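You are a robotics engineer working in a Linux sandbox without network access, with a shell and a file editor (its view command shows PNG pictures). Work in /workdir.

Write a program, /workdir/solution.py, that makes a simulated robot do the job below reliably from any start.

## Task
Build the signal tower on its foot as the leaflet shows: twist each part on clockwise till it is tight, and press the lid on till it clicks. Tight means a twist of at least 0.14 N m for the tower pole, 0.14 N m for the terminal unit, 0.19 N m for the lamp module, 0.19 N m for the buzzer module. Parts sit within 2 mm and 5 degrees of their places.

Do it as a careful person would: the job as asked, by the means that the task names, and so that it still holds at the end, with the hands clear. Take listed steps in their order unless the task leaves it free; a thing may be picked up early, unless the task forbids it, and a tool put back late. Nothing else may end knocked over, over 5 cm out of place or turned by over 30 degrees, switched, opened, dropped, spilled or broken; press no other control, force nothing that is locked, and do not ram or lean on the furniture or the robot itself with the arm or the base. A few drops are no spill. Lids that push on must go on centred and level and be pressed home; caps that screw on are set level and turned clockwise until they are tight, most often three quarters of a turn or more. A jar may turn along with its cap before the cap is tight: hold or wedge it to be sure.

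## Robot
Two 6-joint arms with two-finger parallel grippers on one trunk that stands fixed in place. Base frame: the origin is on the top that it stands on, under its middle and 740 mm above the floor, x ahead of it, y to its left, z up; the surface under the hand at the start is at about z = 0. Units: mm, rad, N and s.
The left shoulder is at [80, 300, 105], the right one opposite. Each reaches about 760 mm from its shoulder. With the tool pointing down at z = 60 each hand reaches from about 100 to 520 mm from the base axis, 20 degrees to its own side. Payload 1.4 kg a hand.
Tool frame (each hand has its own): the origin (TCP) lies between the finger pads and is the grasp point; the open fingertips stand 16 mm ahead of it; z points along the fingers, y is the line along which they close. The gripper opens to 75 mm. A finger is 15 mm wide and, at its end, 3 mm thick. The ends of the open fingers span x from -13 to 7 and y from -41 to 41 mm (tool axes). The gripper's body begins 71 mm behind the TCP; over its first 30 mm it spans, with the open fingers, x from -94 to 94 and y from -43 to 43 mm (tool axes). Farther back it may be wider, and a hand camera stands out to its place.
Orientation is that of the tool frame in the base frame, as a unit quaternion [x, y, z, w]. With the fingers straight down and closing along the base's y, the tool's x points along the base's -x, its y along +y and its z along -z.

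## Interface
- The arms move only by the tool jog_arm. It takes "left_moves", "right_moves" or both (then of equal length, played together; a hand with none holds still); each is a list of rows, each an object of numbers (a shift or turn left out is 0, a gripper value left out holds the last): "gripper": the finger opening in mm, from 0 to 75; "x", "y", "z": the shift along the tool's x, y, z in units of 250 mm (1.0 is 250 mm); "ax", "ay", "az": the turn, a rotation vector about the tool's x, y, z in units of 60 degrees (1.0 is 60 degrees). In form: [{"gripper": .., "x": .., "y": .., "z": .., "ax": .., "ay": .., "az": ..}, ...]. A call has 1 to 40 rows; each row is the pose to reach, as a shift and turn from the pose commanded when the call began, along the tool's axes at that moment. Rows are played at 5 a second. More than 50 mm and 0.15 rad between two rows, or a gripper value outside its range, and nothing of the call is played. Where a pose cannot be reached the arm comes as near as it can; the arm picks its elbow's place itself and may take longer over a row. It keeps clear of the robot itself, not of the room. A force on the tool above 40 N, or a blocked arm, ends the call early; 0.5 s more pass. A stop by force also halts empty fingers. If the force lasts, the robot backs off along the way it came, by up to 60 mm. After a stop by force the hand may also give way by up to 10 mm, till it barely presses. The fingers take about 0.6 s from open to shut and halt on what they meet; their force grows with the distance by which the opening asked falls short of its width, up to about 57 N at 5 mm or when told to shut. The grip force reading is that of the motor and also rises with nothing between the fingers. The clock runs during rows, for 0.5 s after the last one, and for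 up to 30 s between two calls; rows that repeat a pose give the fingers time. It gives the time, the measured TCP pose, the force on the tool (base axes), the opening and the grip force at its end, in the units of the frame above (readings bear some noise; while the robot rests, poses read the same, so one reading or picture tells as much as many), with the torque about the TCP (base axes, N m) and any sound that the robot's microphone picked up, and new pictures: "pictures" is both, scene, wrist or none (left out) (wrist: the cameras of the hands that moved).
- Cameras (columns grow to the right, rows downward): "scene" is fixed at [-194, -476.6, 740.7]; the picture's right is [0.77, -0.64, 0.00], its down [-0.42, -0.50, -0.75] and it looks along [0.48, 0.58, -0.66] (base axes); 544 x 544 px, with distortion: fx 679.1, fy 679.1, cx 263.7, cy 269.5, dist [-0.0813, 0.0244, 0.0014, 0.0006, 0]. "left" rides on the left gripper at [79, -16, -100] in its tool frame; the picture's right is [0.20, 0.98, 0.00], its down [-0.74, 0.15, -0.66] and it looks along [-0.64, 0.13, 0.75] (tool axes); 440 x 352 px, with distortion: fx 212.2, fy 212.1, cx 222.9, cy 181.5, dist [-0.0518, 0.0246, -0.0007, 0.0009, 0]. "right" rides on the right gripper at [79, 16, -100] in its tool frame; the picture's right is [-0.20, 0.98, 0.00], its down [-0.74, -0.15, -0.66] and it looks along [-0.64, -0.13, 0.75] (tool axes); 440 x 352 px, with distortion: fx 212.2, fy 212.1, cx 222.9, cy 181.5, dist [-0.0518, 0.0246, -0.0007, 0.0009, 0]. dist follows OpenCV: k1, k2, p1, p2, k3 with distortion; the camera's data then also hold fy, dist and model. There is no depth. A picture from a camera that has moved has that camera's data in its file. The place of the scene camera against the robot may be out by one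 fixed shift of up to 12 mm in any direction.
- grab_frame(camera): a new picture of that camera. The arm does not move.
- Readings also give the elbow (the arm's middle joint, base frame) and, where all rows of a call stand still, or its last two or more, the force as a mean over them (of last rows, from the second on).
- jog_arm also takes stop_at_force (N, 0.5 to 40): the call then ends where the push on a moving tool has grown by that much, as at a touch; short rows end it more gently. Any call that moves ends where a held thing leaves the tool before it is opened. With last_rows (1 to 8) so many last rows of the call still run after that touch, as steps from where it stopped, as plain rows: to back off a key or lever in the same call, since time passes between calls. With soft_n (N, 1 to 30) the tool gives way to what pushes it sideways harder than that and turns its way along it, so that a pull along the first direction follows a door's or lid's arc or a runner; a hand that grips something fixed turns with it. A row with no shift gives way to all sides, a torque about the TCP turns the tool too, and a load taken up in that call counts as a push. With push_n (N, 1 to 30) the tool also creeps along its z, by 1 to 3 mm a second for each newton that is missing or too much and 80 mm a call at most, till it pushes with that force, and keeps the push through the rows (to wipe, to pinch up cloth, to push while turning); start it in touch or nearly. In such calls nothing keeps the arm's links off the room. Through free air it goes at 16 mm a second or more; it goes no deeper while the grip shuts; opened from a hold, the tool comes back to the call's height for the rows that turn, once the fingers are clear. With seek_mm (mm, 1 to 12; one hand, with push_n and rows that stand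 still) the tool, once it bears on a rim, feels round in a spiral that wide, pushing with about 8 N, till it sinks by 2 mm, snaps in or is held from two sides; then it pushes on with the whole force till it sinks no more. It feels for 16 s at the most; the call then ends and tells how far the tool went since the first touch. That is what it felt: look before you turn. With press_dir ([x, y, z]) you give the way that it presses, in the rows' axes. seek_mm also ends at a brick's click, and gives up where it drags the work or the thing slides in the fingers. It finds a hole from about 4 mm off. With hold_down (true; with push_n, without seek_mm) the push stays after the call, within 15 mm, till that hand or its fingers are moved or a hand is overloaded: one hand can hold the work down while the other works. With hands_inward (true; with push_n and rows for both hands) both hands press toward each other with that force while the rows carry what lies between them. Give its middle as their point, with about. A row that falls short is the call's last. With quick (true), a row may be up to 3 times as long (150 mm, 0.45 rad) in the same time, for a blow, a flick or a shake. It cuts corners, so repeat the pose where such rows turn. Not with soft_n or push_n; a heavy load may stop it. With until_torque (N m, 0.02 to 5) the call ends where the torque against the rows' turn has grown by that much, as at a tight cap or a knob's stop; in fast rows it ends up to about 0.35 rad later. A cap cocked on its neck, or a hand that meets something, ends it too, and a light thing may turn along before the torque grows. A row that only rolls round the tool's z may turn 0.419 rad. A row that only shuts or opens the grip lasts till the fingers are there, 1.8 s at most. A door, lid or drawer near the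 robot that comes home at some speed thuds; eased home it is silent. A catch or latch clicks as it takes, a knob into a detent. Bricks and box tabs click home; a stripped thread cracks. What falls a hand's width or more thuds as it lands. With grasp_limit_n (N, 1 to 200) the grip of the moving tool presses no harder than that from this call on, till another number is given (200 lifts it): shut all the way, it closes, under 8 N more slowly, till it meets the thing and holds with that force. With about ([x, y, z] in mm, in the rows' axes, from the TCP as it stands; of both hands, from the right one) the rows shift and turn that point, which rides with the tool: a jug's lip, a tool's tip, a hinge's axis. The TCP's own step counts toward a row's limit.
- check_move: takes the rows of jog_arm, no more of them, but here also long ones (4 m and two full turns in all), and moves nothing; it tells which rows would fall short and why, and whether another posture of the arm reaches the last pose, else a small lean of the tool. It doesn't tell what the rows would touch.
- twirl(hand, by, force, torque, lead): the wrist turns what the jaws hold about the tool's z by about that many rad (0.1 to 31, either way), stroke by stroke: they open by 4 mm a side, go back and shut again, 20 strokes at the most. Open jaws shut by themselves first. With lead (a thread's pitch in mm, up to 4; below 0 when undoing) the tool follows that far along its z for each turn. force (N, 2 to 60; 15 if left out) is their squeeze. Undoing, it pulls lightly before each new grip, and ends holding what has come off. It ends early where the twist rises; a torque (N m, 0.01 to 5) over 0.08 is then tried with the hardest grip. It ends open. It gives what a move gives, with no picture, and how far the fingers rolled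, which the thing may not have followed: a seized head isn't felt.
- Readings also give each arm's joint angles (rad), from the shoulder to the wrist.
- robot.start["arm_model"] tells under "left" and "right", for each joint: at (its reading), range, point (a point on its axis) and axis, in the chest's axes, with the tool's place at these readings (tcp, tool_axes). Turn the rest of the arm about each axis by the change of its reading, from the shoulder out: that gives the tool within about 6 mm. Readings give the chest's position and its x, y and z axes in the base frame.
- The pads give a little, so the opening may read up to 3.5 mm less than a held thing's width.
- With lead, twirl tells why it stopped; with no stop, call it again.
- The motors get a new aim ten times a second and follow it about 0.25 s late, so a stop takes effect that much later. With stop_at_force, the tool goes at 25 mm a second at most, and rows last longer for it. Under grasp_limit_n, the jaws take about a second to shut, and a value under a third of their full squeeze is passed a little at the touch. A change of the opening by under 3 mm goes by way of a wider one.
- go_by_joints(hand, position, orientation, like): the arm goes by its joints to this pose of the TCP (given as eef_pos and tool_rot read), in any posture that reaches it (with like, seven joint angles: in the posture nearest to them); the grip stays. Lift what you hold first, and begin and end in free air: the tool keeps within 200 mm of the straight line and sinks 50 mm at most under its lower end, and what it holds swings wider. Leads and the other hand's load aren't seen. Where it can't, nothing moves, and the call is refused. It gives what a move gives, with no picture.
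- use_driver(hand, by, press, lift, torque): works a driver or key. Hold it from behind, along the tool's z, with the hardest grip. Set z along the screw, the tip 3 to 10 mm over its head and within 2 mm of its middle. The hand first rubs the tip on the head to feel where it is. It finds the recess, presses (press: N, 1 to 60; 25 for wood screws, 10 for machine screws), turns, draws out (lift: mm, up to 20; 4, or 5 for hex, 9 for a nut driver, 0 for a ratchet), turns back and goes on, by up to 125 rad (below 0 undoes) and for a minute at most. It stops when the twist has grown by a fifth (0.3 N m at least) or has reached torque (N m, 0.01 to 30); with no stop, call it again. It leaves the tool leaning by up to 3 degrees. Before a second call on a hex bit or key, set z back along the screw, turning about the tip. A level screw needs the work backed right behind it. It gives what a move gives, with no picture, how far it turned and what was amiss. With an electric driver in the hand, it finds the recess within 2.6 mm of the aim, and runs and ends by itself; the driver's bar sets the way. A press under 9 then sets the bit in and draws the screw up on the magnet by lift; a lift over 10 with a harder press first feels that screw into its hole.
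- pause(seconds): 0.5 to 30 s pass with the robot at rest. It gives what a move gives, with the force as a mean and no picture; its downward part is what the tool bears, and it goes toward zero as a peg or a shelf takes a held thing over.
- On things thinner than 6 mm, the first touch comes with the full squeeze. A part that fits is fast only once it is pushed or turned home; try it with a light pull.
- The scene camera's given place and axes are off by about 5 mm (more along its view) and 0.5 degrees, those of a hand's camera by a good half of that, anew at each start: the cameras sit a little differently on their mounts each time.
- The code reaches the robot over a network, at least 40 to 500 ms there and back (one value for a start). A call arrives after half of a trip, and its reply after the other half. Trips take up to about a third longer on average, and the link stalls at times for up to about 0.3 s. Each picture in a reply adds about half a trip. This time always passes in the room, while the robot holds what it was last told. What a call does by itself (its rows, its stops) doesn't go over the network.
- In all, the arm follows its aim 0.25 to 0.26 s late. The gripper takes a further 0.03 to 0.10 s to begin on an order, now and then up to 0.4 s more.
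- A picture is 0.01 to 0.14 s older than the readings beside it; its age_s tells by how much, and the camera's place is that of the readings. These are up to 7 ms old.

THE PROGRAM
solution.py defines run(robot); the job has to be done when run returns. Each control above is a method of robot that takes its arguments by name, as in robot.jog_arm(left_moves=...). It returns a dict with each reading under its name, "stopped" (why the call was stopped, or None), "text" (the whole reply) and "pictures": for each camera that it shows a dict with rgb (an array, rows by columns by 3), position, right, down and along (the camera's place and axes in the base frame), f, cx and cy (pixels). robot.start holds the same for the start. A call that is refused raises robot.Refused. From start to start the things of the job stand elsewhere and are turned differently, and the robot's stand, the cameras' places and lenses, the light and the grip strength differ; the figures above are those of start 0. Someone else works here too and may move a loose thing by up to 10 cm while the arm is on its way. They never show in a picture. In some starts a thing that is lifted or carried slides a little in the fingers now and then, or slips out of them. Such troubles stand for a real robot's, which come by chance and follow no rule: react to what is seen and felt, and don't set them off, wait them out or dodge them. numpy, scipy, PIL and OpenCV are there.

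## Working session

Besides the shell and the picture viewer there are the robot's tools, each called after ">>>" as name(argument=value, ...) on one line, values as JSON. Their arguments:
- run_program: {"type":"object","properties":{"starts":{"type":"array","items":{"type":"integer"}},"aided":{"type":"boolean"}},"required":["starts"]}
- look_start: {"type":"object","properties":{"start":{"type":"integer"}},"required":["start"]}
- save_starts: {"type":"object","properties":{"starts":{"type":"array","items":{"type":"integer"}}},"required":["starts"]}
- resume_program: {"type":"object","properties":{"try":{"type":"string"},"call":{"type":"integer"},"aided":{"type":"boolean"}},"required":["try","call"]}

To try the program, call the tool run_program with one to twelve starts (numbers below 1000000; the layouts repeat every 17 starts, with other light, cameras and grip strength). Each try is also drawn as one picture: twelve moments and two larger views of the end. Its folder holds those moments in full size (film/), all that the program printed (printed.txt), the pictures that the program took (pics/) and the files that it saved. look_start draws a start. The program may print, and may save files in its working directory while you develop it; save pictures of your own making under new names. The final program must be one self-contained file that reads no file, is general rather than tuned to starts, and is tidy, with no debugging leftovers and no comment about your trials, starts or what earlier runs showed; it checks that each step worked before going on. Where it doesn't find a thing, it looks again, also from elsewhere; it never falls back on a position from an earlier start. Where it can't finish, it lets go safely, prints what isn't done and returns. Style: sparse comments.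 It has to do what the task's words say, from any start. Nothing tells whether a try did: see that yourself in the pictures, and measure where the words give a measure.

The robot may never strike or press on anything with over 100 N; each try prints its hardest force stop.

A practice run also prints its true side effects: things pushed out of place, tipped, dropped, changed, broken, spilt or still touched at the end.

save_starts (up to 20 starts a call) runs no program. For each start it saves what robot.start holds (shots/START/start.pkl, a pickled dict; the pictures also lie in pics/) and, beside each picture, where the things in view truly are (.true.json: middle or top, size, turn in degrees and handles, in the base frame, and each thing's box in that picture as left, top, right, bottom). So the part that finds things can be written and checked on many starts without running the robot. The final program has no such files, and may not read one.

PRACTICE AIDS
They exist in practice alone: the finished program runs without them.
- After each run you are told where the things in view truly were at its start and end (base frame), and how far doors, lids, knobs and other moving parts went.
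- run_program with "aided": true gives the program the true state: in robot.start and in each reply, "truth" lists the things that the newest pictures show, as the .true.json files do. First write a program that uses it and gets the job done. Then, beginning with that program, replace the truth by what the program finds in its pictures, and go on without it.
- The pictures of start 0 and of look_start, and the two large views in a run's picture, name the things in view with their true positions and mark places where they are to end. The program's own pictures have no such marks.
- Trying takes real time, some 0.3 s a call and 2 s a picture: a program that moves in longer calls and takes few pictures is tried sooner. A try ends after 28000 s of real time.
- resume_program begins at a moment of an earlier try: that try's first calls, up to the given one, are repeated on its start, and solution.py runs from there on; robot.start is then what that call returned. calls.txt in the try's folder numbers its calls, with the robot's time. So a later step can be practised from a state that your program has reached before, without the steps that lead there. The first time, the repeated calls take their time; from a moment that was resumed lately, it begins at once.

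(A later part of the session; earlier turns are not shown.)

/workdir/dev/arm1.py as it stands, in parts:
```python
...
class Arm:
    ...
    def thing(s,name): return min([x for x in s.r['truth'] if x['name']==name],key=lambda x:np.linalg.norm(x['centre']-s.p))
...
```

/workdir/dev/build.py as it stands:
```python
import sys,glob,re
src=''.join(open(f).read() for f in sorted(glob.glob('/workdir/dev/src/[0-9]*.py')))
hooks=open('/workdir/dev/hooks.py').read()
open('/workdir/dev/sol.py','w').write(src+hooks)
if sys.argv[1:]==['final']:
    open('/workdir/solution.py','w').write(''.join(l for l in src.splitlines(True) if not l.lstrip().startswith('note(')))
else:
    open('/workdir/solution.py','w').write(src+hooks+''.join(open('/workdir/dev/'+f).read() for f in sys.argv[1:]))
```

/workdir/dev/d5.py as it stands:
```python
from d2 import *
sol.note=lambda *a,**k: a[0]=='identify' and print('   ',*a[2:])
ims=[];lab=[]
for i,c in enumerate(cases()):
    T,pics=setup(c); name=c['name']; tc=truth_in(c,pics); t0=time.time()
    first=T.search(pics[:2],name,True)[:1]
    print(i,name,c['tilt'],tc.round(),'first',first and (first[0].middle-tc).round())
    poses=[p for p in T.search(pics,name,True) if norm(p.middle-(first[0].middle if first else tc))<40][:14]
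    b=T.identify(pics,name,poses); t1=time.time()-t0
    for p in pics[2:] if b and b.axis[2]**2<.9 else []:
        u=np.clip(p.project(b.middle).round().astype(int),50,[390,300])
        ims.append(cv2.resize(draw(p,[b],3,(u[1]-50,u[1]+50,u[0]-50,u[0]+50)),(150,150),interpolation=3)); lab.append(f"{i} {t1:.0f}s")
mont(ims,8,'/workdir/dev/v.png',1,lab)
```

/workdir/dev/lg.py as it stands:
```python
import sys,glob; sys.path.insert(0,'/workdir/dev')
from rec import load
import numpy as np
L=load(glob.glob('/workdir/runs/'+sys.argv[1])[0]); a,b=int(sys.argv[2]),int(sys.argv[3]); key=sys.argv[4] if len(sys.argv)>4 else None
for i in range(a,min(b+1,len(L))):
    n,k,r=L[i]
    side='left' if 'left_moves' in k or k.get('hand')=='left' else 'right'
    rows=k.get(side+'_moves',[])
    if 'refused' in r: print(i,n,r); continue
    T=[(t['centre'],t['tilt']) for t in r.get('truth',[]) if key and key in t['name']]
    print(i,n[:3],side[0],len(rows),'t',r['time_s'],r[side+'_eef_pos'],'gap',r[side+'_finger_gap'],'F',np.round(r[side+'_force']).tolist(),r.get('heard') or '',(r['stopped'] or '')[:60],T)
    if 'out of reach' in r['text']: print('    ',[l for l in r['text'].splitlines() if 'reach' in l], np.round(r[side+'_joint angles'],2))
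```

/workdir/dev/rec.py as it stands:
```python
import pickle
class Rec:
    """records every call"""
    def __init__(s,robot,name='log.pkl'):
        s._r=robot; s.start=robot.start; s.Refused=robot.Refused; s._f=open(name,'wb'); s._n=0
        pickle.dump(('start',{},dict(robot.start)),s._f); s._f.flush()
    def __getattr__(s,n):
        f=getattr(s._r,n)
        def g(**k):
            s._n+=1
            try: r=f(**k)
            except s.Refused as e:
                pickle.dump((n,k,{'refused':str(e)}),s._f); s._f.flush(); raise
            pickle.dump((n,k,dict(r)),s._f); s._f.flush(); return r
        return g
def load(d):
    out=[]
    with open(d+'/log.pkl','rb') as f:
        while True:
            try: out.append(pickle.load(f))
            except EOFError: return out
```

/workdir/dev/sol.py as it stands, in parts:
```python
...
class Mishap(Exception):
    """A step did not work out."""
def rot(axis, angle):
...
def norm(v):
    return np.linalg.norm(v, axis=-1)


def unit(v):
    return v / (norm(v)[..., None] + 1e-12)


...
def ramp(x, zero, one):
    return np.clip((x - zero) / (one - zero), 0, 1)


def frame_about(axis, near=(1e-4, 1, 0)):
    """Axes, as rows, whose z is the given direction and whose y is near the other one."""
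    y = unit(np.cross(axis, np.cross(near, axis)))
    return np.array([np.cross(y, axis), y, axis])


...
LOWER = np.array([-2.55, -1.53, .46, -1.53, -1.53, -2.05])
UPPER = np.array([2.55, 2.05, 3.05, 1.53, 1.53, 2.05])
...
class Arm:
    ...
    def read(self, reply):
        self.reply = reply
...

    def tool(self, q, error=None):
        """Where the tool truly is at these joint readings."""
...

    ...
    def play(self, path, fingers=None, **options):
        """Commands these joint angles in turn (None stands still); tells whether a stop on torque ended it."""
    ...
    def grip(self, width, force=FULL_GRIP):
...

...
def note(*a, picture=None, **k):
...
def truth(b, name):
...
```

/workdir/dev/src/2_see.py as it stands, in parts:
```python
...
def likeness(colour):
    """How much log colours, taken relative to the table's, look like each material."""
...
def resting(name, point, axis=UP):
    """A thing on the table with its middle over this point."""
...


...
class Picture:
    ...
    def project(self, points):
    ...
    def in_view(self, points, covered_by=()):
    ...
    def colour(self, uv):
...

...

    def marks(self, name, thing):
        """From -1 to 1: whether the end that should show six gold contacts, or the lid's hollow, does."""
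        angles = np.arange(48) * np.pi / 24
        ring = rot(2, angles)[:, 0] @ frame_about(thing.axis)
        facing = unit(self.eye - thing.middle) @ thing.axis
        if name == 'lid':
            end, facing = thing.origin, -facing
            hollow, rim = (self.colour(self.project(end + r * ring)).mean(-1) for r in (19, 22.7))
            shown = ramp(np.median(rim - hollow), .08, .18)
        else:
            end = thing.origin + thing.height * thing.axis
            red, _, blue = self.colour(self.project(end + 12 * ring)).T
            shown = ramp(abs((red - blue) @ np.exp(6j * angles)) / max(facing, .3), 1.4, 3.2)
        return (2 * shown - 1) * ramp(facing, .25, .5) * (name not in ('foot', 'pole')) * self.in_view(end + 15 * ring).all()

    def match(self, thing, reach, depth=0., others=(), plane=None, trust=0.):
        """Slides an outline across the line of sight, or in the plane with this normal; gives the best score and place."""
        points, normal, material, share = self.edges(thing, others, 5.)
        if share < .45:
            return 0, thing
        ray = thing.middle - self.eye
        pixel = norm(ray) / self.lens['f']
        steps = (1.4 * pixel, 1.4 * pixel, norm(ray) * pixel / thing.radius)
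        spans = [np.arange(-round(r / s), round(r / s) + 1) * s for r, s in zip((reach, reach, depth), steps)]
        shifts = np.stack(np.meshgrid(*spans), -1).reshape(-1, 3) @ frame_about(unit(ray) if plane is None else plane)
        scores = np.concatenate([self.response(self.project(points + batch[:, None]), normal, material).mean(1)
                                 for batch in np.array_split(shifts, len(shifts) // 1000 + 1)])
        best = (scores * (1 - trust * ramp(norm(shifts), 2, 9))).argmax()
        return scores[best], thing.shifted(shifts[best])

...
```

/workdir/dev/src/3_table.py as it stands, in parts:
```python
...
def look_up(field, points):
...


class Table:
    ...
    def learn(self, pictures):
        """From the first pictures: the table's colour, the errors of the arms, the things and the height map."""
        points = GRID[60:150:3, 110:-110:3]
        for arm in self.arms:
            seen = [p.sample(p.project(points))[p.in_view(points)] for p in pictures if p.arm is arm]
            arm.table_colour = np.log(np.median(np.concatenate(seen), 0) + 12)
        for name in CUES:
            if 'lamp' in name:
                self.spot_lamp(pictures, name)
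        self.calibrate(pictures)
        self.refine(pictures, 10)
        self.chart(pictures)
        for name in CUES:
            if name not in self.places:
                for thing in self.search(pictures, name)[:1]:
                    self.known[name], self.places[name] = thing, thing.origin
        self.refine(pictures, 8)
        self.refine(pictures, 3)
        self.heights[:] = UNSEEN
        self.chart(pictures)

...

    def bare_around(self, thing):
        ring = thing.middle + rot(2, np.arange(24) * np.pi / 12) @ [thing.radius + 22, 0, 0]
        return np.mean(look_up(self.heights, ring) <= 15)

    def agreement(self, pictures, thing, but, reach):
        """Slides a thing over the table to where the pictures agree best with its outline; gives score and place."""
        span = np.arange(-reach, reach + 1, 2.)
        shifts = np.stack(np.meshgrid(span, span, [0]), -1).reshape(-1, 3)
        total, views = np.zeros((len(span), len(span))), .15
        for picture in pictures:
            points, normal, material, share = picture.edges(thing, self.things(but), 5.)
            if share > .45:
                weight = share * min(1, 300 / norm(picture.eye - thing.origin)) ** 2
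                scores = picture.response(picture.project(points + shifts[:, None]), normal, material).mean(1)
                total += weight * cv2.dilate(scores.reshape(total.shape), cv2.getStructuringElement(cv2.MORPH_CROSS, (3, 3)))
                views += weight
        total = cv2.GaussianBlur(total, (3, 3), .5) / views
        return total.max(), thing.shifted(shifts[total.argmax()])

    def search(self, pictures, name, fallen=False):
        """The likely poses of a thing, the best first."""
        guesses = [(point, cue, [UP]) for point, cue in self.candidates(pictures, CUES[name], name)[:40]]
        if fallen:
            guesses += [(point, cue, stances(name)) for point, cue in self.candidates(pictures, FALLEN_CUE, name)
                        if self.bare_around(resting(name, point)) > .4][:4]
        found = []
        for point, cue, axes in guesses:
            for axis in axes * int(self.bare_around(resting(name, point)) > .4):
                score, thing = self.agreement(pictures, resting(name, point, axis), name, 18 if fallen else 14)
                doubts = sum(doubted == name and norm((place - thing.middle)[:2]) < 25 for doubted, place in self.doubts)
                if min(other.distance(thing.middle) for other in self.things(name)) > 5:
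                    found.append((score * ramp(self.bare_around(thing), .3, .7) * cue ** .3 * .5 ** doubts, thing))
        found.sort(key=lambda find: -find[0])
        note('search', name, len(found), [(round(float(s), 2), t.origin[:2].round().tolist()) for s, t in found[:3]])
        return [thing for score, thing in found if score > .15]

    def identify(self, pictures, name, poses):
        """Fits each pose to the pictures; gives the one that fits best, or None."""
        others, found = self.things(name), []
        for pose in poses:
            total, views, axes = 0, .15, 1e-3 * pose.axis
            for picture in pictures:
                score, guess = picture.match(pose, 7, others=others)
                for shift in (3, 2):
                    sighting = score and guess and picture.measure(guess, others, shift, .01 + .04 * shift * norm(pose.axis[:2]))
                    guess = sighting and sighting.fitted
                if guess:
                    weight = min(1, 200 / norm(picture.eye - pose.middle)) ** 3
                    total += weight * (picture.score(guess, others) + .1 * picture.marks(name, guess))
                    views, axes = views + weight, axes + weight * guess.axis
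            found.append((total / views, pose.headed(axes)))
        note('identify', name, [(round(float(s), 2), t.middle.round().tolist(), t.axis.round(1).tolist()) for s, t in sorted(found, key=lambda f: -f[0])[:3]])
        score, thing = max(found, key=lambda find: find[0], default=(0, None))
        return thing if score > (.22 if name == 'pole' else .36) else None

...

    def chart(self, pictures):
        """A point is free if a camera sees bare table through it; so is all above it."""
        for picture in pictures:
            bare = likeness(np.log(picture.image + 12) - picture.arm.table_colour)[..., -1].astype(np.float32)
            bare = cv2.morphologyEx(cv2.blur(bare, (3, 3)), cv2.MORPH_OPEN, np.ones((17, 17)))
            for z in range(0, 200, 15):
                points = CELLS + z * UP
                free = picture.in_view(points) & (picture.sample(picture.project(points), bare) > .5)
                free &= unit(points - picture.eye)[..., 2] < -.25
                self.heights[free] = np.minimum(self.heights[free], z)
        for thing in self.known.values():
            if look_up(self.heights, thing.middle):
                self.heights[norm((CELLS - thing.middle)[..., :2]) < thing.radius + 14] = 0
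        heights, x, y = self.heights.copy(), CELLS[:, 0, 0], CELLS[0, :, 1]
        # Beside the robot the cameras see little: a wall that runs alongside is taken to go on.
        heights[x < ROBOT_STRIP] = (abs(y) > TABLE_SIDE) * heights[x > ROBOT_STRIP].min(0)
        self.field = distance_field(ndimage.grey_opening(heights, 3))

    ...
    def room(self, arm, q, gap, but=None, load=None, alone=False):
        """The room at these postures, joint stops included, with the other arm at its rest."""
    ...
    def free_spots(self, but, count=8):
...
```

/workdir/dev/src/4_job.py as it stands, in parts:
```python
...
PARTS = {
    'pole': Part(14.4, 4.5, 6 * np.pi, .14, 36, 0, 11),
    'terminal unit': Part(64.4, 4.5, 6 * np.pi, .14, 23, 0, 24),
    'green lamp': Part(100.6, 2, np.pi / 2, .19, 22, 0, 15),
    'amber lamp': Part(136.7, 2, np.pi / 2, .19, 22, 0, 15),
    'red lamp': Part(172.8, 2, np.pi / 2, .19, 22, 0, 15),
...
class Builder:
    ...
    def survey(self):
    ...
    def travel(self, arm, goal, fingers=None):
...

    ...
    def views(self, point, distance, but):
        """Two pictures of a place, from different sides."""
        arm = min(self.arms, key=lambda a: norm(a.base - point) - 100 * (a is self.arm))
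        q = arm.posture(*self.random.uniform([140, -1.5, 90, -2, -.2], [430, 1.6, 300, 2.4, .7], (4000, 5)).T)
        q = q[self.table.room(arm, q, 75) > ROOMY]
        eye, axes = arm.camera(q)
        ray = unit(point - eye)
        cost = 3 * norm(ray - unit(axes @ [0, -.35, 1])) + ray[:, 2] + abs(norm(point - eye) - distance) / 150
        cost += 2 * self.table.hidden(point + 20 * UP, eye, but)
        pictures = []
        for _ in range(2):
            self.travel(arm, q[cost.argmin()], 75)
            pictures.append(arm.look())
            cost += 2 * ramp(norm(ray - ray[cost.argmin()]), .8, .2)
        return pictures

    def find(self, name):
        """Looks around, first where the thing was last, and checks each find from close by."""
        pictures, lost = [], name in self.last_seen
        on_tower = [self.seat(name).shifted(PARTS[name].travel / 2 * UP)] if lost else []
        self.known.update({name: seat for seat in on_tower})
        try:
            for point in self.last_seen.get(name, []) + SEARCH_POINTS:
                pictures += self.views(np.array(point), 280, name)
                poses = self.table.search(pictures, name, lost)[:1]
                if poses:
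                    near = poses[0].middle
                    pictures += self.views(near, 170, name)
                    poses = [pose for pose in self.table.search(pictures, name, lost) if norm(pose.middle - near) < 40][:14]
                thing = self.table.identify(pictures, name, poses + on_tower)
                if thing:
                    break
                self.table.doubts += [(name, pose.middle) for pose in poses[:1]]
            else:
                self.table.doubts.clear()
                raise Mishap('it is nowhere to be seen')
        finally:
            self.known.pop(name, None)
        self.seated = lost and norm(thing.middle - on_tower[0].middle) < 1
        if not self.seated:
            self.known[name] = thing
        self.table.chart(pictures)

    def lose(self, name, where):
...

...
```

View /workdir/dev/v.png

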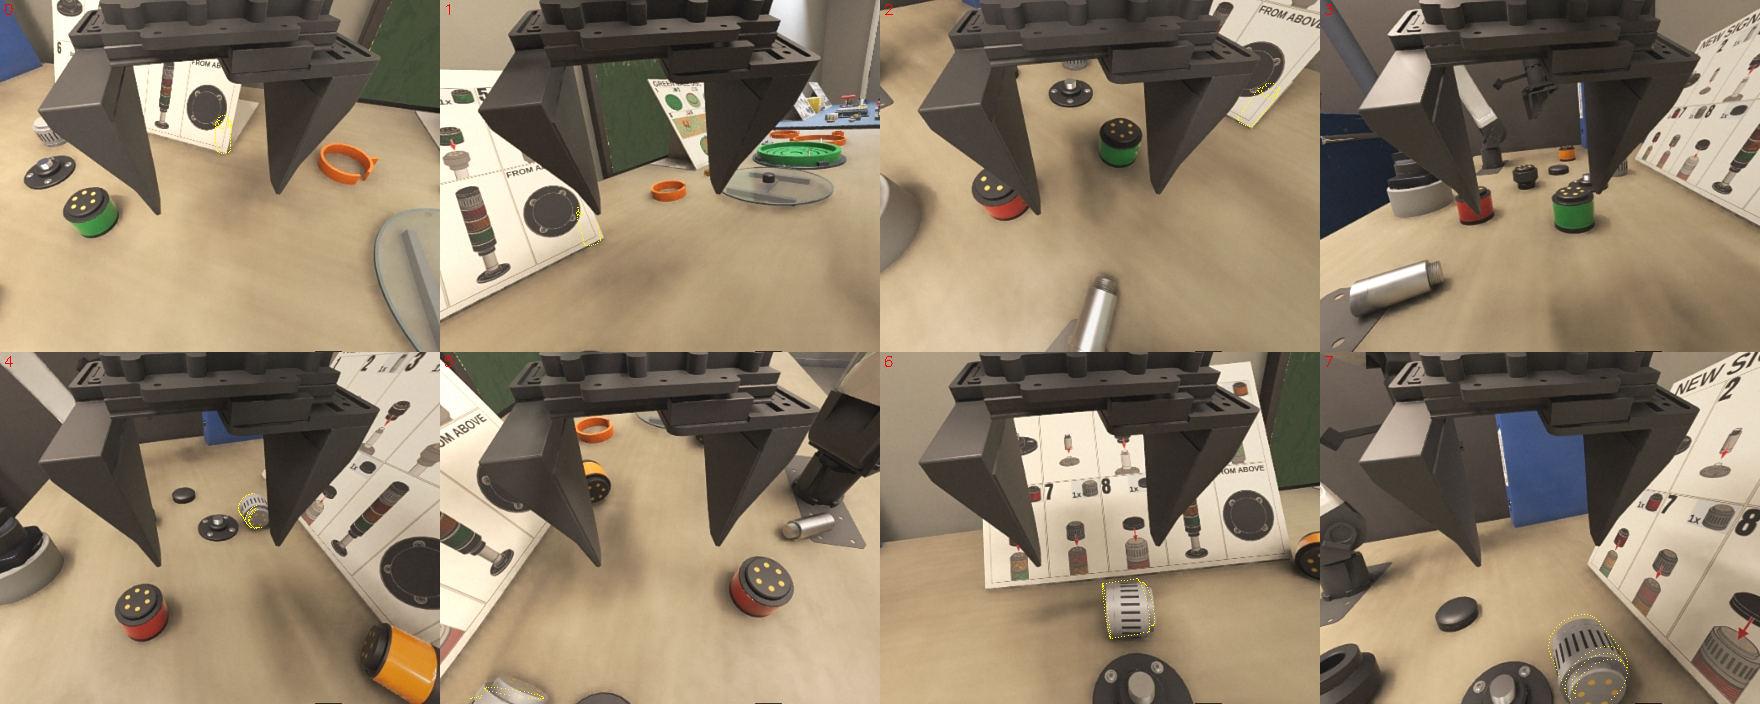

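```bash
cd /workdir && python3 - <<'E'
p='dev/src/2_see.py'; s=open(p).read()
a=s.index('    def marks(self'); b=s.index('    def match(self')
s=s[:a]+'''    def marks(self, name, thing):
        """From -1 to 1: whether what tells a thing's ends apart shows where it should."""
        angles = np.arange(48) * np.pi / 24
        ring, top = rot(2, angles)[:, 0] @ frame_about(thing.axis), thing.origin + thing.height * thing.axis
        facing = unit(self.eye - thing.middle) @ thing.axis
        if name == 'pole':
            across = unit(np.cross(self.eye - top, thing.axis))
            solid = 1 - likeness(self.colour(self.project(top - 3 * thing.axis + np.outer([-4, 0, 4, -13, 13], across))))[:, -1]
            shown, facing = ramp(solid[:3].mean() - solid[3:].mean(), 0, .6), 1 + min(facing, 0) * 1.3
        elif name == 'lid':
            hollow, rim = (self.colour(self.project(thing.origin + r * ring)).mean(-1) for r in (19, 22.7))
            shown, facing = ramp(np.median(rim - hollow), .08, .18), -facing
        else:
            red, _, blue = self.colour(self.project(top + 12 * ring)).T
            shown = ramp(abs((red - blue) @ np.exp(6j * angles)) / max(facing, .3), 1.4, 3.2)
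        return (2 * shown - 1) * ramp(facing, .25, .5) * (name != 'foot') * self.in_view(top + 12 * ring).all()

'''+s[b:]
open(p,'w').write(s)

p='dev/src/3_table.py'; s=open(p).read()
a=s.index('    def bare_around'); b=s.index('    def agreement')
s=s[:a]+'''    def plausible(self, thing):
        """From 0 to 1: a loose thing is on ground known to be free, or stands alone in the height map."""
        ring = thing.middle + rot(2, np.arange(24) * np.pi / 12) @ [thing.radius + 22, 0, 0]
        return max(look_up(self.heights, thing.middle) == 0, ramp(np.mean(look_up(self.heights, ring) <= 15), .4, .8))

'''+s[b:]
s=s.replace("if self.bare_around(resting(name, point)) > .4][:4]","if self.plausible(resting(name, point))][:4]")
s=s.replace("for axis in axes * int(self.bare_around(resting(name, point)) > .4):","for axis in axes if self.plausible(resting(name, point)) else ():")
s=s.replace("ramp(self.bare_around(thing), .3, .7)","self.plausible(thing)")
s=s.replace('''    def chart(self, pictures):
''','''    def chart(self, pictures, loose):
''')
s=s.replace('''        for thing in self.known.values():
            if look_up(self.heights, thing.middle):
                self.heights[''','''        for thing in loose:
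            self.heights[''')
s=s.replace("        self.chart(pictures)\n","        self.chart(pictures, self.known.values())\n")
open(p,'w').write(s)

p='dev/src/4_job.py'; s=open(p).read()
s=s.replace("        self.table.chart(pictures)\n","        charted = look_up(self.table.heights, thing.middle) and self.table.plausible(thing) == 1\n        self.table.chart(pictures, [thing] if charted else [])\n")
s=s.replace("cost = 3 * norm(ray - unit(axes @ [0, -.35, 1])) + ray[:, 2]","cost = 25 * norm(ray - unit(axes @ [0, -.35, 1])) ** 2 + ray[:, 2]")
open(p,'w').write(s)
E
python3 dev/build.py; cd dev; sed -i 's/^for i,c in enumerate(cases()):/for i,c in enumerate(cases()):\n    if sys.argv[1:] and sys.argv[1] not in c["name"]: continue/' d5.py; python3 d5.py pole | cut -c1-190
cat > c3.py <<'E'

_pick = Builder.pick
def _p(b, name, hold):
    _pick(b, name, hold)
    if name in b._todo:
        b._todo.remove(name); arm = b.arm; rng = b._rng
        spot = b.table.free_spots(name)[0]
        q = rng.uniform(LOWER + .15, UPPER - .15, (600000, 6)); p, R = arm.tool(q)
        ok = (norm((p - spot)[:, :2]) < 40) & (p[:, 2] < b._h[1]) & (p[:, 2] > b._h[0]); q, R = q[ok], R[ok]
        ok = b.table.room(arm, q, 75, load=arm.held) > 20; q, R = q[ok], R[ok]
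        i = ((R @ arm.held.axis)[:, 2] + rng.uniform(0, .5, len(q))).argmin()
        b.travel(arm, q[i]); arm.grip(75); arm.play([None] * 10); arm.grip(0)
        note('dropped', name, arm.tool(arm.q)[0], truth(b, name))
        raise Mishap('FORCED DROP')
Builder.pick = _p
_init = Builder.__init__
def _i(b, robot):
    _init(b, robot); b._todo = list(PARTS); b._h = (40, 110); b._rng = np.random.default_rng(int(abs(robot.start['left_eef_pos'][0]) * 10))
Builder.__init__ = _i
E
cd ..; python3 dev/build.py c3.py
```

```text
0 pole 90.0 [402. -23.  13.] first [ 7. 10. -1.]
    [(0.49, [402.0, -13.0, 12.0], [-0.9, -0.4, 0.0]), (0.44, [402.0, -15.0, 12.0], [-1.0, -0.1, 0.0]), (0.42, [408.0, -15.0, 12.0], [1.0, 0.0, 0.0])]
7 pole 90.0 [ 17. 204.  13.] first [ 2. -2. -1.]
    [(0.54, [18.0, 203.0, 12.0], [-0.0, -1.0, 0.0]), (0.49, [18.0, 211.0, 12.0], [0.1, 1.0, 0.0]), (0.35, [22.0, 201.0, 12.0], [-0.4, -0.9, 0.0])]
14 pole 90.0 [185.   3.  13.] first [ -1. -13.  -1.]
    [(0.49, [184.0, -10.0, 12.0], [0.3, -1.0, 0.0]), (0.46, [182.0, -2.0, 12.0], [-0.3, 1.0, 0.0]), (0.38, [178.0, -6.0, 12.0], [-0.0, 1.0, 0.0])]
19 pole 90.0 [ 102. -215.   13.] first [231. 198.  16.]
    [(0.22, [333.0, -17.0, 29.0], [-0.0, 0.0, 1.0])]
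```

>>> run_program(starts=[3,12], aided=true)

```text
start 3: the program ran to its end; ended at 463 s after 193 calls; force stops 1, the hardest at 40 N; side effects: none; picture: runs/038_start3/film.png
truly, at the start (base frame, mm): tower pole middle [191.0, -192.0, 30.0], turned 122.0 degrees; terminal unit middle [184.0, 54.0, 21.0], turned 99.0 degrees; lamp module middle [255.0, -115.0, 21.0], turned 100.0 degrees; lamp module middle [295.0, 291.0, 21.0], turned 135.0 degrees; lamp module middle [120.0, -72.0, 21.0], turned -46.0 degrees; buzzer module middle [372.0, 84.0, 21.0], turned -136.0 degrees; tower lid middle [256.0, 144.0, 8.0], turned -108.0 degrees; small maze ring middle [456.0, -411.0, 9.0], turned -30.0 degrees; ring binder middle [530.0, 520.0, 159.0], turned -90.0 degrees; clear cover middle [295.0, -530.0, 22.0], turned -70.0 degrees; cover rest middle [295.0, -530.0, 6.0], turned -90.0 degrees; brass nut middle [445.0, -550.0, 8.0], turned -90.0 degrees; leaflet middle [537.0, -30.0, 133.0], turned -95.0 degrees
truly, at the end (base frame, mm): tower pole middle [154.0, -279.0, 13.0], turned 115.0 degrees; terminal unit middle [184.0, 54.0, 21.0], turned 99.0 degrees; lamp module middle [255.0, -115.0, 21.0], turned 100.0 degrees; lamp module middle [295.0, 291.0, 21.0], turned 135.0 degrees; buzzer module middle [372.0, 84.0, 21.0], turned -136.0 degrees; tower lid middle [256.0, 144.0, 8.0], turned -108.0 degrees; clear cover middle [295.0, -530.0, 22.0], turned -70.0 degrees; cover rest middle [295.0, -530.0, 6.0], turned -90.0 degrees; small maze ring middle [456.0, -411.0, 9.0], turned -30.0 degrees; brass nut middle [445.0, -550.0, 8.0], turned -90.0 degrees; ring binder middle [530.0, 520.0, 159.0], turned -90.0 degrees
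pole: FORCED DROP
pole: no hand can reach it
pole: it is not on the tower
pole: it has been moved
pole: it has been moved
pole: it has been moved
pole: the fingers missed it
pole: no hand can reach it
pole: stopped in row 4 (left hand): the force on the tool passed its limit at 40 N (the readings are from after the stop); the commanded pose is now the measured one
pole: it has been moved
Not done: pole, terminal unit, green lamp, amber lamp, red lamp, buzzer, lid

start 12: the program ran to its end; ended at 1487 s after 581 calls; force stops 0; side effects: none; picture: runs/038_start12/film.png
truly, at the start (base frame, mm): tower pole middle [326.0, 55.0, 30.0], turned 169.0 degrees; terminal unit middle [269.0, 1.0, 21.0], turned -92.0 degrees; lamp module middle [422.0, -160.0, 21.0], turned -55.0 degrees; lamp module middle [314.0, 345.0, 21.0], turned -124.0 degrees; lamp module middle [281.0, -108.0, 21.0], turned -172.0 degrees; buzzer module middle [397.0, 126.0, 21.0], turned 138.0 degrees; tower lid middle [368.0, -19.0, 8.0], turned -24.0 degrees; small maze ring middle [456.0, -311.0, 9.0], turned -30.0 degrees; brass nut middle [445.0, -450.0, 8.0], turned -90.0 degrees; clear cover middle [295.0, -430.0, 22.0], turned -70.0 degrees; cover rest middle [295.0, -430.0, 6.0], turned -90.0 degrees; leaflet middle [569.0, 120.0, 133.0], turned -90.0 degrees; ring binder middle [530.0, 620.0, 159.0], turned -90.0 degrees; leaflet middle [591.0, -680.0, 133.0], turned -90.0 degrees
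truly, at the end (base frame, mm): tower pole middle [300.0, 120.0, 44.0], turned 7.0 degrees; terminal unit middle [300.0, 120.0, 85.0], turned 70.0 degrees; lamp module middle [254.0, 92.0, 25.0], turned 50.0 degrees; lamp module middle [314.0, 345.0, 21.0], turned -124.0 degrees; lamp module middle [281.0, -108.0, 21.0], turned -172.0 degrees; buzzer module middle [397.0, 126.0, 21.0], turned 138.0 degrees; tower lid middle [368.0, -19.0, 8.0], turned -24.0 degrees; clear cover middle [295.0, -430.0, 22.0], turned -70.0 degrees; cover rest middle [295.0, -430.0, 6.0], turned -90.0 degrees; small maze ring middle [456.0, -311.0, 9.0], turned -30.0 degrees; brass nut middle [445.0, -450.0, 8.0], turned -90.0 degrees; ring binder middle [530.0, 620.0, 159.0], turned -90.0 degrees; leaflet middle [569.0, 120.0, 133.0], turned -90.0 degrees
pole: FORCED DROP
terminal unit: FORCED DROP
green lamp: FORCED DROP
green lamp: no hand can reach it
green lamp: no hand can reach it
green lamp: it is nowhere to be seen
green lamp: the arm fell short
green lamp: no hand can reach it
green lamp: no hand can reach it
green lamp: it is nowhere to be seen
green lamp: no hand can reach it
green lamp: no hand can reach it
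Not done: green lamp, amber lamp, red lamp, buzzer, lid
```

```bash
cd /workdir && grep -avE "route|stroke|step|follow|tower|offset" runs/038_start3/notes.txt | cut -c1-210 | sed -n '7,70p'
```

```text
[38] plan pole 2.7 right [ 0.14  0.1  -0.1 ] [ 2.59  2.84 -1.  ] None
[40] locate pole 0.43 [ 0.4  0.4 -0.1] [-0.  0. -0.] 1.0 | true [191.0, -192.0, 30.0] yaw 122.0 tilt 0
[42] locate pole 0.47 [0.7 0.5 0.3] [ 0. -0. -0.] 1.0 | true [191.0, -192.0, 30.0] yaw 122.0 tilt 0
[51] dropped pole [ 287.81 -253.97  100.93] | true [154.0, -279.0, 13.0] yaw 115.0 tilt 90
>>> pole: FORCED DROP
[59] search pole 102 [(0.28, [125.0, -290.0]), (0.26, [499.0, -238.0]), (0.25, [173.0, -270.0])]
[63] search pole 101 [(0.28, [127.0, -292.0]), (0.27, [171.0, -274.0]), (0.26, [426.0, -574.0])]
[63] identify pole [(0.55, [154.0, -281.0, 12.0], [0.9, 0.4, 0.0]), (0.38, [144.0, -285.0, 12.0], [-0.9, -0.4, 0.0]), (0.32, [152.0, -277.0, 12.0], [1.0, -0.0, 0.0])]
[63] rescue pole left [ 2.13   inf -3.14]
>>> pole: no hand can reach it
[70] search pole 102 [(0.38, [283.0, -453.0]), (0.37, [297.0, -448.0]), (0.36, [339.0, -453.0])]
[74] search pole 99 [(0.28, [461.0, -253.0]), (0.26, [431.0, -222.0]), (0.26, [536.0, -242.0])]
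[74] identify pole [(0.0, [301.0, 19.0, 46.0], [0.0, 0.0, 1.0])]
[78] search pole 102 [(0.28, [102.0, 163.0]), (0.28, [363.0, 40.0]), (0.26, [132.0, 173.0])]
[83] search pole 104 [(0.28, [363.0, 40.0]), (0.27, [333.0, 412.0]), (0.26, [328.0, 406.0])]
[83] identify pole [(0.28, [301.0, 19.0, 46.0], [-0.0, 0.0, 1.0])]
[98] search pole 104 [(0.26, [442.0, 65.0]), (0.23, [121.0, -324.0]), (0.22, [345.0, 97.0])]
[102] search pole 104 [(0.26, [450.0, -9.0]), (0.25, [446.0, -48.0]), (0.22, [478.0, -258.0])]
[102] identify pole [(0.24, [413.0, 58.0, 29.0], [0.0, -0.0, 1.0]), (0.21, [417.0, 95.0, 29.0], [-0.0, 0.0, 1.0]), (0.17, [301.0, 19.0, 46.0], [-0.0, 0.0, 1.0])]
[102] plan pole 12.1 left [ 0.84  6.8  -0.49] [ 0.08 -0.29  0.  ] [415.  340.   -0.2]
[104] locate pole 0.31 [13.5 11.2 -0.4] [ 0.  0. -0.] -1.0 | true [154.0, -279.0, 13.0] yaw 115.0 tilt 90
>>> pole: it has been moved
[107] plan pole 9.9 left [ 0.7   6.01 -0.1 ] [ 3.85  0.7  -2.3 ] None
[109] locate pole 0.46 [13.6 -7.7 -0.2] [ 0.    0.01 -0.  ] -0.8 | true [154.0, -279.0, 13.0] yaw 115.0 tilt 90
>>> pole: it has been moved
[112] plan pole 12.4 right [0.84 7.02 0.  ] [0.01 1.37 0.  ] [145.  160.   -0.2]
[115] locate pole 0.41 [ 1.8 -3.1 -1.6] [ 0.   -0.01 -0.  ] 0.1 | true [154.0, -279.0, 13.0] yaw 115.0 tilt 90
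[117] locate pole 0.37 [-4.7 -3.   3. ] [ 0. -0. -0.] -0.8 | true [154.0, -279.0, 13.0] yaw 115.0 tilt 90
>>> pole: it has been moved
[120] plan pole 11.3 left [ 0.84  5.99 -0.1 ] [ 0.08 -0.29  0.  ] [415.  340.   -0.2]
[123] locate pole 0.31 [ 2.3  0.5 -1.3] [ 0.    0.01 -0.  ] -0.0 | true [154.0, -279.0, 13.0] yaw 115.0 tilt 90
[125] locate pole 0.43 [1.8 3.8 0.5] [ 0.  0. -0.] 1.0 | true [154.0, -279.0, 13.0] yaw 115.0 tilt 90
>>> pole: the fingers missed it
[136] search pole 100 [(0.28, [470.0, 41.0]), (0.27, [457.0, 49.0]), (0.24, [455.0, -1.0])]
[140] search pole 109 [(0.24, [154.0, -34.0]), (0.23, [528.0, -245.0]), (0.23, [436.0, -229.0])]
[140] identify pole [(0.22, [301.0, 19.0, 46.0], [0.0, -0.0, 1.0])]
[144] search pole 107 [(0.3, [-15.0, 34.0]), (0.26, [141.0, -334.0]), (0.25, [438.0, -229.0])]
[148] search pole 109 [(0.29, [460.0, -43.0]), (0.27, [282.0, -473.0]), (0.27, [449.0, -13.0])]
[148] identify pole [(0.21, [301.0, 19.0, 46.0], [0.0, -0.0, 1.0])]
[152] search pole 108 [(0.28, [438.0, -173.0]), (0.27, [282.0, -473.0]), (0.26, [141.0, -334.0])]
[157] search pole 108 [(0.27, [438.0, -174.0]), (0.26, [141.0, -334.0]), (0.25, [438.0, -230.0])]
[157] identify pole [(0.36, [438.0, -203.0, 12.0], [0.0, -1.0, 0.0]), (0.33, [452.0, -209.0, 12.0], [0.3, -0.9, 0.0]), (0.33, [438.0, -201.0, 12.0], [-0.0, 1.0, 0.0])]
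[157] rescue pole left [ 2.13   inf -3.14]
>>> pole: no hand can reach it
[164] search pole 106 [(0.22, [442.0, -89.0]), (0.2, [412.0, -421.0]), (0.19, [448.0, -15.0])]
[168] search pole 108 [(0.3, [461.0, -5.0]), (0.27, [455.0, 30.0]), (0.27, [455.0, 47.0])]
[168] identify pole [(0.08, [301.0, 19.0, 46.0], [0.0, -0.0, 1.0])]
[172] search pole 108 [(0.31, [508.0, 162.0]), (0.31, [465.0, 128.0]), (0.3, [454.0, 140.0])]
[177] search pole 110 [(0.22, [471.0, 140.0]), (0.21, [468.0, 136.0]), (0.2, [471.0, 142.0])]
[177] identify pole [(0.3, [468.0, 136.0, 29.0], [0.0, 0.0, 1.0]), (0.3, [471.0, 142.0, 29.0], [0.0, 0.0, 1.0]), (0.29, [301.0, 19.0, 46.0], [-0.0, -0.0, 1.0])]
[177] plan pole 8.0 left [0.84 2.65 0.  ] [ 0.08 -0.29  0.  ] [415.  340.   -0.2]
[179] locate pole 0.44 [1.7 1.4 0.5] [-0.   -0.02 -0.  ] 1.0 | true [154.0, -279.0, 13.0] yaw 115.0 tilt 90
>>> pole: stopped in row 4 (left hand): the force on the tool passed its limit at 40 N (the readings are from after the stop); the commanded pose is now the measured one
[184] plan pole 8.0 right [0.84 2.62 0.2 ] [0.01 1.37 0.  ] [145.  160.   -0.2]
[187] locate pole 0.41 [ 1.3 -1.3  0.3] [-0.   -0.01 -0.  ] 0.5 | true [154.0, -279.0, 13.0] yaw 115.0 tilt 90
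[189] locate pole 0.29 [4.1 2.6 2.4] [ 0.  0. -0.] -0.1 | true [154.0, -279.0, 13.0] yaw 115.0 tilt 90
>>> pole: it has been moved
>>> Not done: pole, terminal unit, green lamp, amber lamp, red lamp, buzzer, lid
```

```bash
cd /workdir && grep -avE "route|stroke|step|tower 0|offset" runs/038_start12/notes.txt | cut -c1-210 | sed -n '7,80p' | grep -av "follow.*\[0\.[5-9]"
```

```text
[38] plan pole 3.4 left [ 0.    0.29 -0.39] [ 3.06  1.45 -2.69] None
[40] locate pole 0.35 [-0.2  1.2 -0.3] [ 0. -0. -0.] 1.0 | true [326.0, 55.0, 30.0] yaw 169.0 tilt 0
[42] locate pole 0.39 [-0.6 -0.2 -0.4] [ 0.01  0.   -0.  ] 1.0 | true [326.0, 55.0, 30.0] yaw 169.0 tilt 0
[52] dropped pole [153.23  17.18 100.21] | true [241.0, 65.0, 13.0] yaw 119.0 tilt 90
>>> pole: FORCED DROP
[60] search pole 107 [(0.37, [271.0, 74.0]), (0.34, [263.0, 86.0]), (0.32, [223.0, 54.0])]
[64] search pole 100 [(0.38, [269.0, 74.0]), (0.33, [223.0, 56.0]), (0.32, [265.0, 84.0])]
[64] identify pole [(0.64, [242.0, 63.0, 12.0], [-0.9, -0.5, 0.0]), (0.47, [244.0, 63.0, 12.0], [-0.7, -0.7, 0.0]), (0.41, [250.0, 69.0, 12.0], [0.7, 0.7, 0.0])]
[64] rescue pole left [-1.85  4.06 -3.14]
[66] locate pole 0.31 [ 0.8  0.9 -0.7] [ 0.   -0.01 -0.  ] 1.0 | true [241.0, 65.0, 13.0] yaw 119.0 tilt 90
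[68] locate pole 0.38 [ 0.3 -0.4 -1. ] [-0.    0.01 -0.04] 1.0 | true [241.0, 65.0, 13.0] yaw 119.0 tilt 90
[77] follow pole [0.4  0.35] [0.4 0.2 0.9] [0.1 0.  0.9] [ 0.1 -0.3 -0.5] 24.0
[78] meeting 373 31 9
[82] offered 0.5 [-4.  -1.1 -0.9] [366.63  38.46 278.42] | true [363.0, 41.0, 280.0] yaw 152.0 tilt 66
[84] offered 0.47 [ 1.4 -1.5 -0.1] [362.66  37.38 277.49] | true [363.0, 41.0, 280.0] yaw 152.0 tilt 66
[107] search pole 101 [(0.4, [146.0, 57.0]), (0.25, [180.0, 496.0]), (0.23, [155.0, 375.0])]
[111] search pole 105 [(0.38, [147.0, 56.0]), (0.29, [305.0, -347.0]), (0.28, [320.0, -370.0])]
[111] identify pole [(0.64, [147.0, 56.0, 29.0], [0.0, 0.0, 1.0]), (0.27, [303.0, 116.0, 46.0], [0.0, 0.0, 1.0])]
[111] plan pole 2.4 left [ 0.14  0.03 -1.18] [ 2.33  1.33 -2.51] None
[113] locate pole 0.38 [-1.2  1.1 -0.2] [-0.   -0.01 -0.  ] 1.0 | true [146.0, 61.0, 30.0] yaw -137.0 tilt 0
[115] locate pole 0.54 [-0.4  0.3  1.3] [-0. -0. -0.] 1.0 | true [146.0, 61.0, 30.0] yaw -137.0 tilt 0
[187] on tower pole 0.7 [-0.7 -1.4  0.9] | true [300.0, 120.0, 44.0] yaw 7.0 tilt 0
[188] plan terminal unit 3.3 left [ 0.    0.83 -0.88] [ 2.46  1.45 -2.63] None
[190] locate terminal unit 0.69 [-0.7  1.1 -0.7] [-0.  0. -0.] 1.0 | true [269.0, 1.0, 21.0] yaw -92.0 tilt 0
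[192] locate terminal unit 0.64 [-1.  -1.  -0.2] [ 0.01 -0.01 -0.  ] 1.0 | true [269.0, 1.0, 21.0] yaw -92.0 tilt 0
[202] dropped terminal unit [212.21  -8.12 105.04] | true [142.0, -115.0, 21.0] yaw -78.0 tilt 180
>>> terminal unit: FORCED DROP
[210] search terminal unit 166 [(0.41, [142.0, -119.0]), (0.36, [142.0, -114.0]), (0.35, [142.0, -115.0])]
[215] search terminal unit 166 [(0.47, [142.0, -120.0]), (0.39, [142.0, -120.0]), (0.38, [142.0, -119.0])]
[215] identify terminal unit [(0.65, [142.0, -120.0, 21.0], [0.0, -0.0, -1.0]), (0.48, [142.0, -118.0, 25.0], [0.7, -0.7, 0.4]), (0.47, [142.0, -120.0, 21.0], [-0.0, 0.0, 1.0])]
[215] rescue terminal unit left [-2.3   0.3   1.37]
[218] locate terminal unit 0.61 [-2.6  1.2 -0. ] [-0.   -0.01  0.  ] -0.0 | true [142.0, -115.0, 21.0] yaw -78.0 tilt 180
[220] locate terminal unit 0.72 [ 0.9 -1.4  0. ] [ 0. -0.  0.] -0.0 | true [142.0, -115.0, 21.0] yaw -78.0 tilt 180
[226] meeting 463 42 15
[230] offered 0.77 [-2.6 -1.   0.2] [289.6   65.93 326.79] | true [287.0, 69.0, 326.0] yaw -38.0 tilt 115
[232] offered 0.75 [ 3.3 -0.9  1.3] [286.99  64.92 327.03] | true [287.0, 69.0, 326.0] yaw -38.0 tilt 115
[258] search terminal unit 153 [(0.52, [251.0, -246.0]), (0.5, [251.0, -246.0]), (0.42, [249.0, -267.0])]
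[262] search terminal unit 159 [(0.51, [250.0, -247.0]), (0.49, [251.0, -247.0]), (0.39, [252.0, -245.0])]
[262] identify terminal unit [(0.81, [250.0, -247.0, 21.0], [-0.0, 0.0, 1.0]), (0.81, [251.0, -247.0, 21.0], [-0.0, 0.0, 1.0]), (0.57, [252.0, -245.0, 21.0], [0.0, -0.0, -1.0])]
[262] plan terminal unit 4.9 right [ 0.56  0.84 -0.39] [ 4.06  2.12 -0.04] None
[264] locate terminal unit 0.73 [-0.1  1.6  0.5] [ 0.  0. -0.] 1.0 | true [250.0, -241.0, 21.0] yaw -75.0 tilt 0
[266] locate terminal unit 0.79 [ 0.9 -0.4  0.4] [ 0.01 -0.   -0.  ] 0.5 | true [250.0, -241.0, 21.0] yaw -75.0 tilt 0
[374] on tower terminal unit 0.76 [-1.   0.1  0.3] | true [300.0, 120.0, 85.0] yaw 70.0 tilt 0
[375] plan green lamp 1.3 right [0.7  0.43 0.39] [0.91 2.06 0.02] None
[377] locate green lamp 0.78 [-1.5 -1.5 -0.2] [-0.01 -0.   -0.  ] 1.0 | true [422.0, -160.0, 21.0] yaw -55.0 tilt 0
[379] locate green lamp 0.74 [0.3 0.  0.7] [-0.01  0.   -0.  ] -0.0 | true [422.0, -160.0, 21.0] yaw -55.0 tilt 0
[389] dropped green lamp [175.27  -6.03  99.23] | true [254.0, 92.0, 25.0] yaw 50.0 tilt 90
>>> green lamp: FORCED DROP
[397] search green lamp 58 [(0.46, [273.0, 77.0]), (0.44, [245.0, 101.0]), (0.36, [272.0, 83.0])]
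[402] search green lamp 76 [(0.43, [242.0, 101.0]), (0.41, [268.0, 75.0]), (0.33, [275.0, 85.0])]
[402] identify green lamp [(0.6, [256.0, 87.0, 25.0], [0.7, -0.7, 0.0]), (0.56, [254.0, 89.0, 25.0], [-0.8, 0.6, 0.0]), (0.48, [258.0, 91.0, 25.0], [0.9, -0.5, 0.0])]
```

```bash
cd /workdir && python3 dev/lg.py 038_start3 177 182 leaflet | cut -c1-250; rm -f dev/v.png; python3 dev/fits.py 038_start3 look 63 104 125 177 179 189
```

```text
177 jog l 1 t 417.2 [413.9, 302.2, 117.6] gap 75.1 F [-4.0, -2.0, -2.0]   [([537.0, -30.0, 133.0], 0)]
178 jog l 17 t 427.9 [462.6, 132.9, 95.9] gap 47.0 F [1.0, 1.0, 2.0]   [([537.0, -30.0, 133.0], 0)]
179 jog l 1 t 428.7 [464.1, 132.4, 97.0] gap 47.0 F [-0.0, 1.0, 2.0]   [([537.0, -30.0, 133.0], 0)]
180 jog l 4 t 430.2 [464.1, 134.4, 58.5] gap 47.0 F [-1.0, 0.0, -1.0]  stopped in row 4 (left hand): the force on the tool passed i [([540.0, -31.0, 133.0], 0)]
181 go_ l 0 t 431.0 [462.4, 134.8, 57.3] gap 47.0 F [-1.0, 0.0, -0.0]   [([540.0, -31.0, 133.0], 0)]
182 jog l 1 t 431.8 [462.4, 134.8, 57.3] gap 47.0 F [0.0, -0.0, 1.0]   [([540.0, -31.0, 133.0], 0)]
```

View /workdir/dev/v.png

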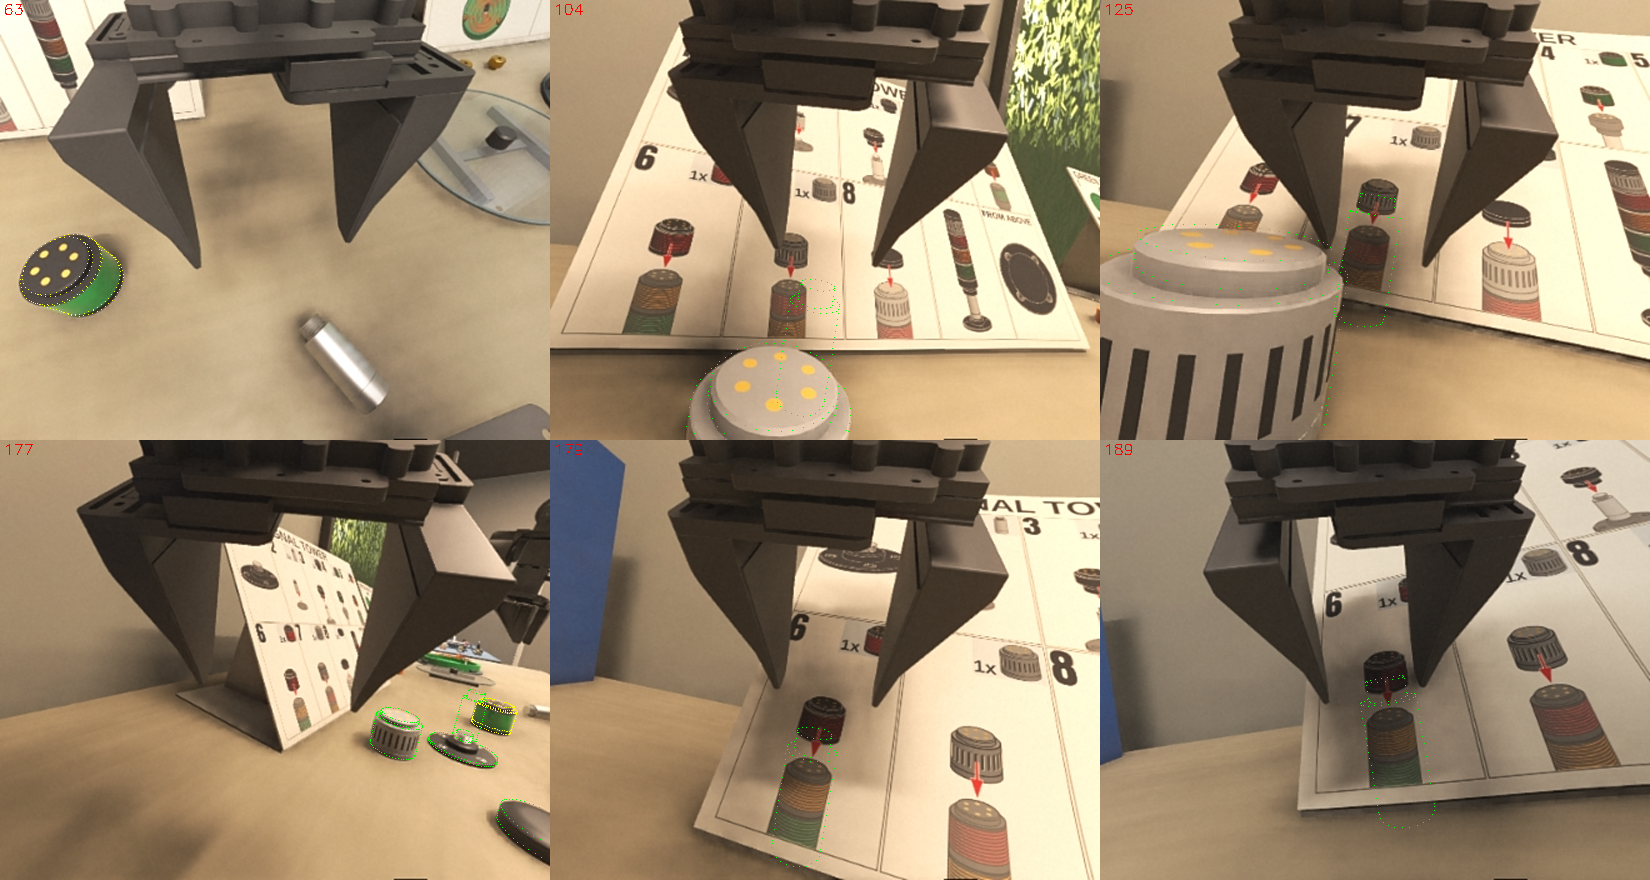

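```bash
cd /workdir && python3 - <<'E'
p='dev/src/4_job.py'; s=open(p).read()
s=s.replace('''        charted = look_up(self.table.heights, thing.middle) and self.table.plausible(thing) == 1
        self.table.chart(pictures, [thing] if charted else [])
''','''            if look_up(self.table.heights, thing.middle) and self.table.plausible(thing) == 1:
                self.table.chart(pictures, [thing])
''')
open(p,'w').write(s)
p='dev/src/3_table.py'; s=open(p).read()
s=s.replace("return thing if score > (.22 if name == 'pole' else .36) else None","return thing if score > .42 else None")
open(p,'w').write(s)
E
cat > dev/c2.py <<'E'

def run(robot):
    global _out, _robot
    _out, _robot = open('notes.txt', 'w'), Rec(robot)
    b = Builder(_robot); b.survey(); _robot._b = b
    for name in ('pole', 'buzzer', 'lid', 'terminal unit'):
        b._name = name; old = b.known[name]
        b.lose(name, old.middle + [*b.random.uniform(-60, 60, 2), 0])
        try: b.find(name); note('FOUND', name, b.known[name].middle - old.middle, b.known[name].axis)
        except b.failures as m: note('>>>', name, m)
        b.known[name] = old
E
python3 dev/build.py c2.py
```

```text
(no output)
```

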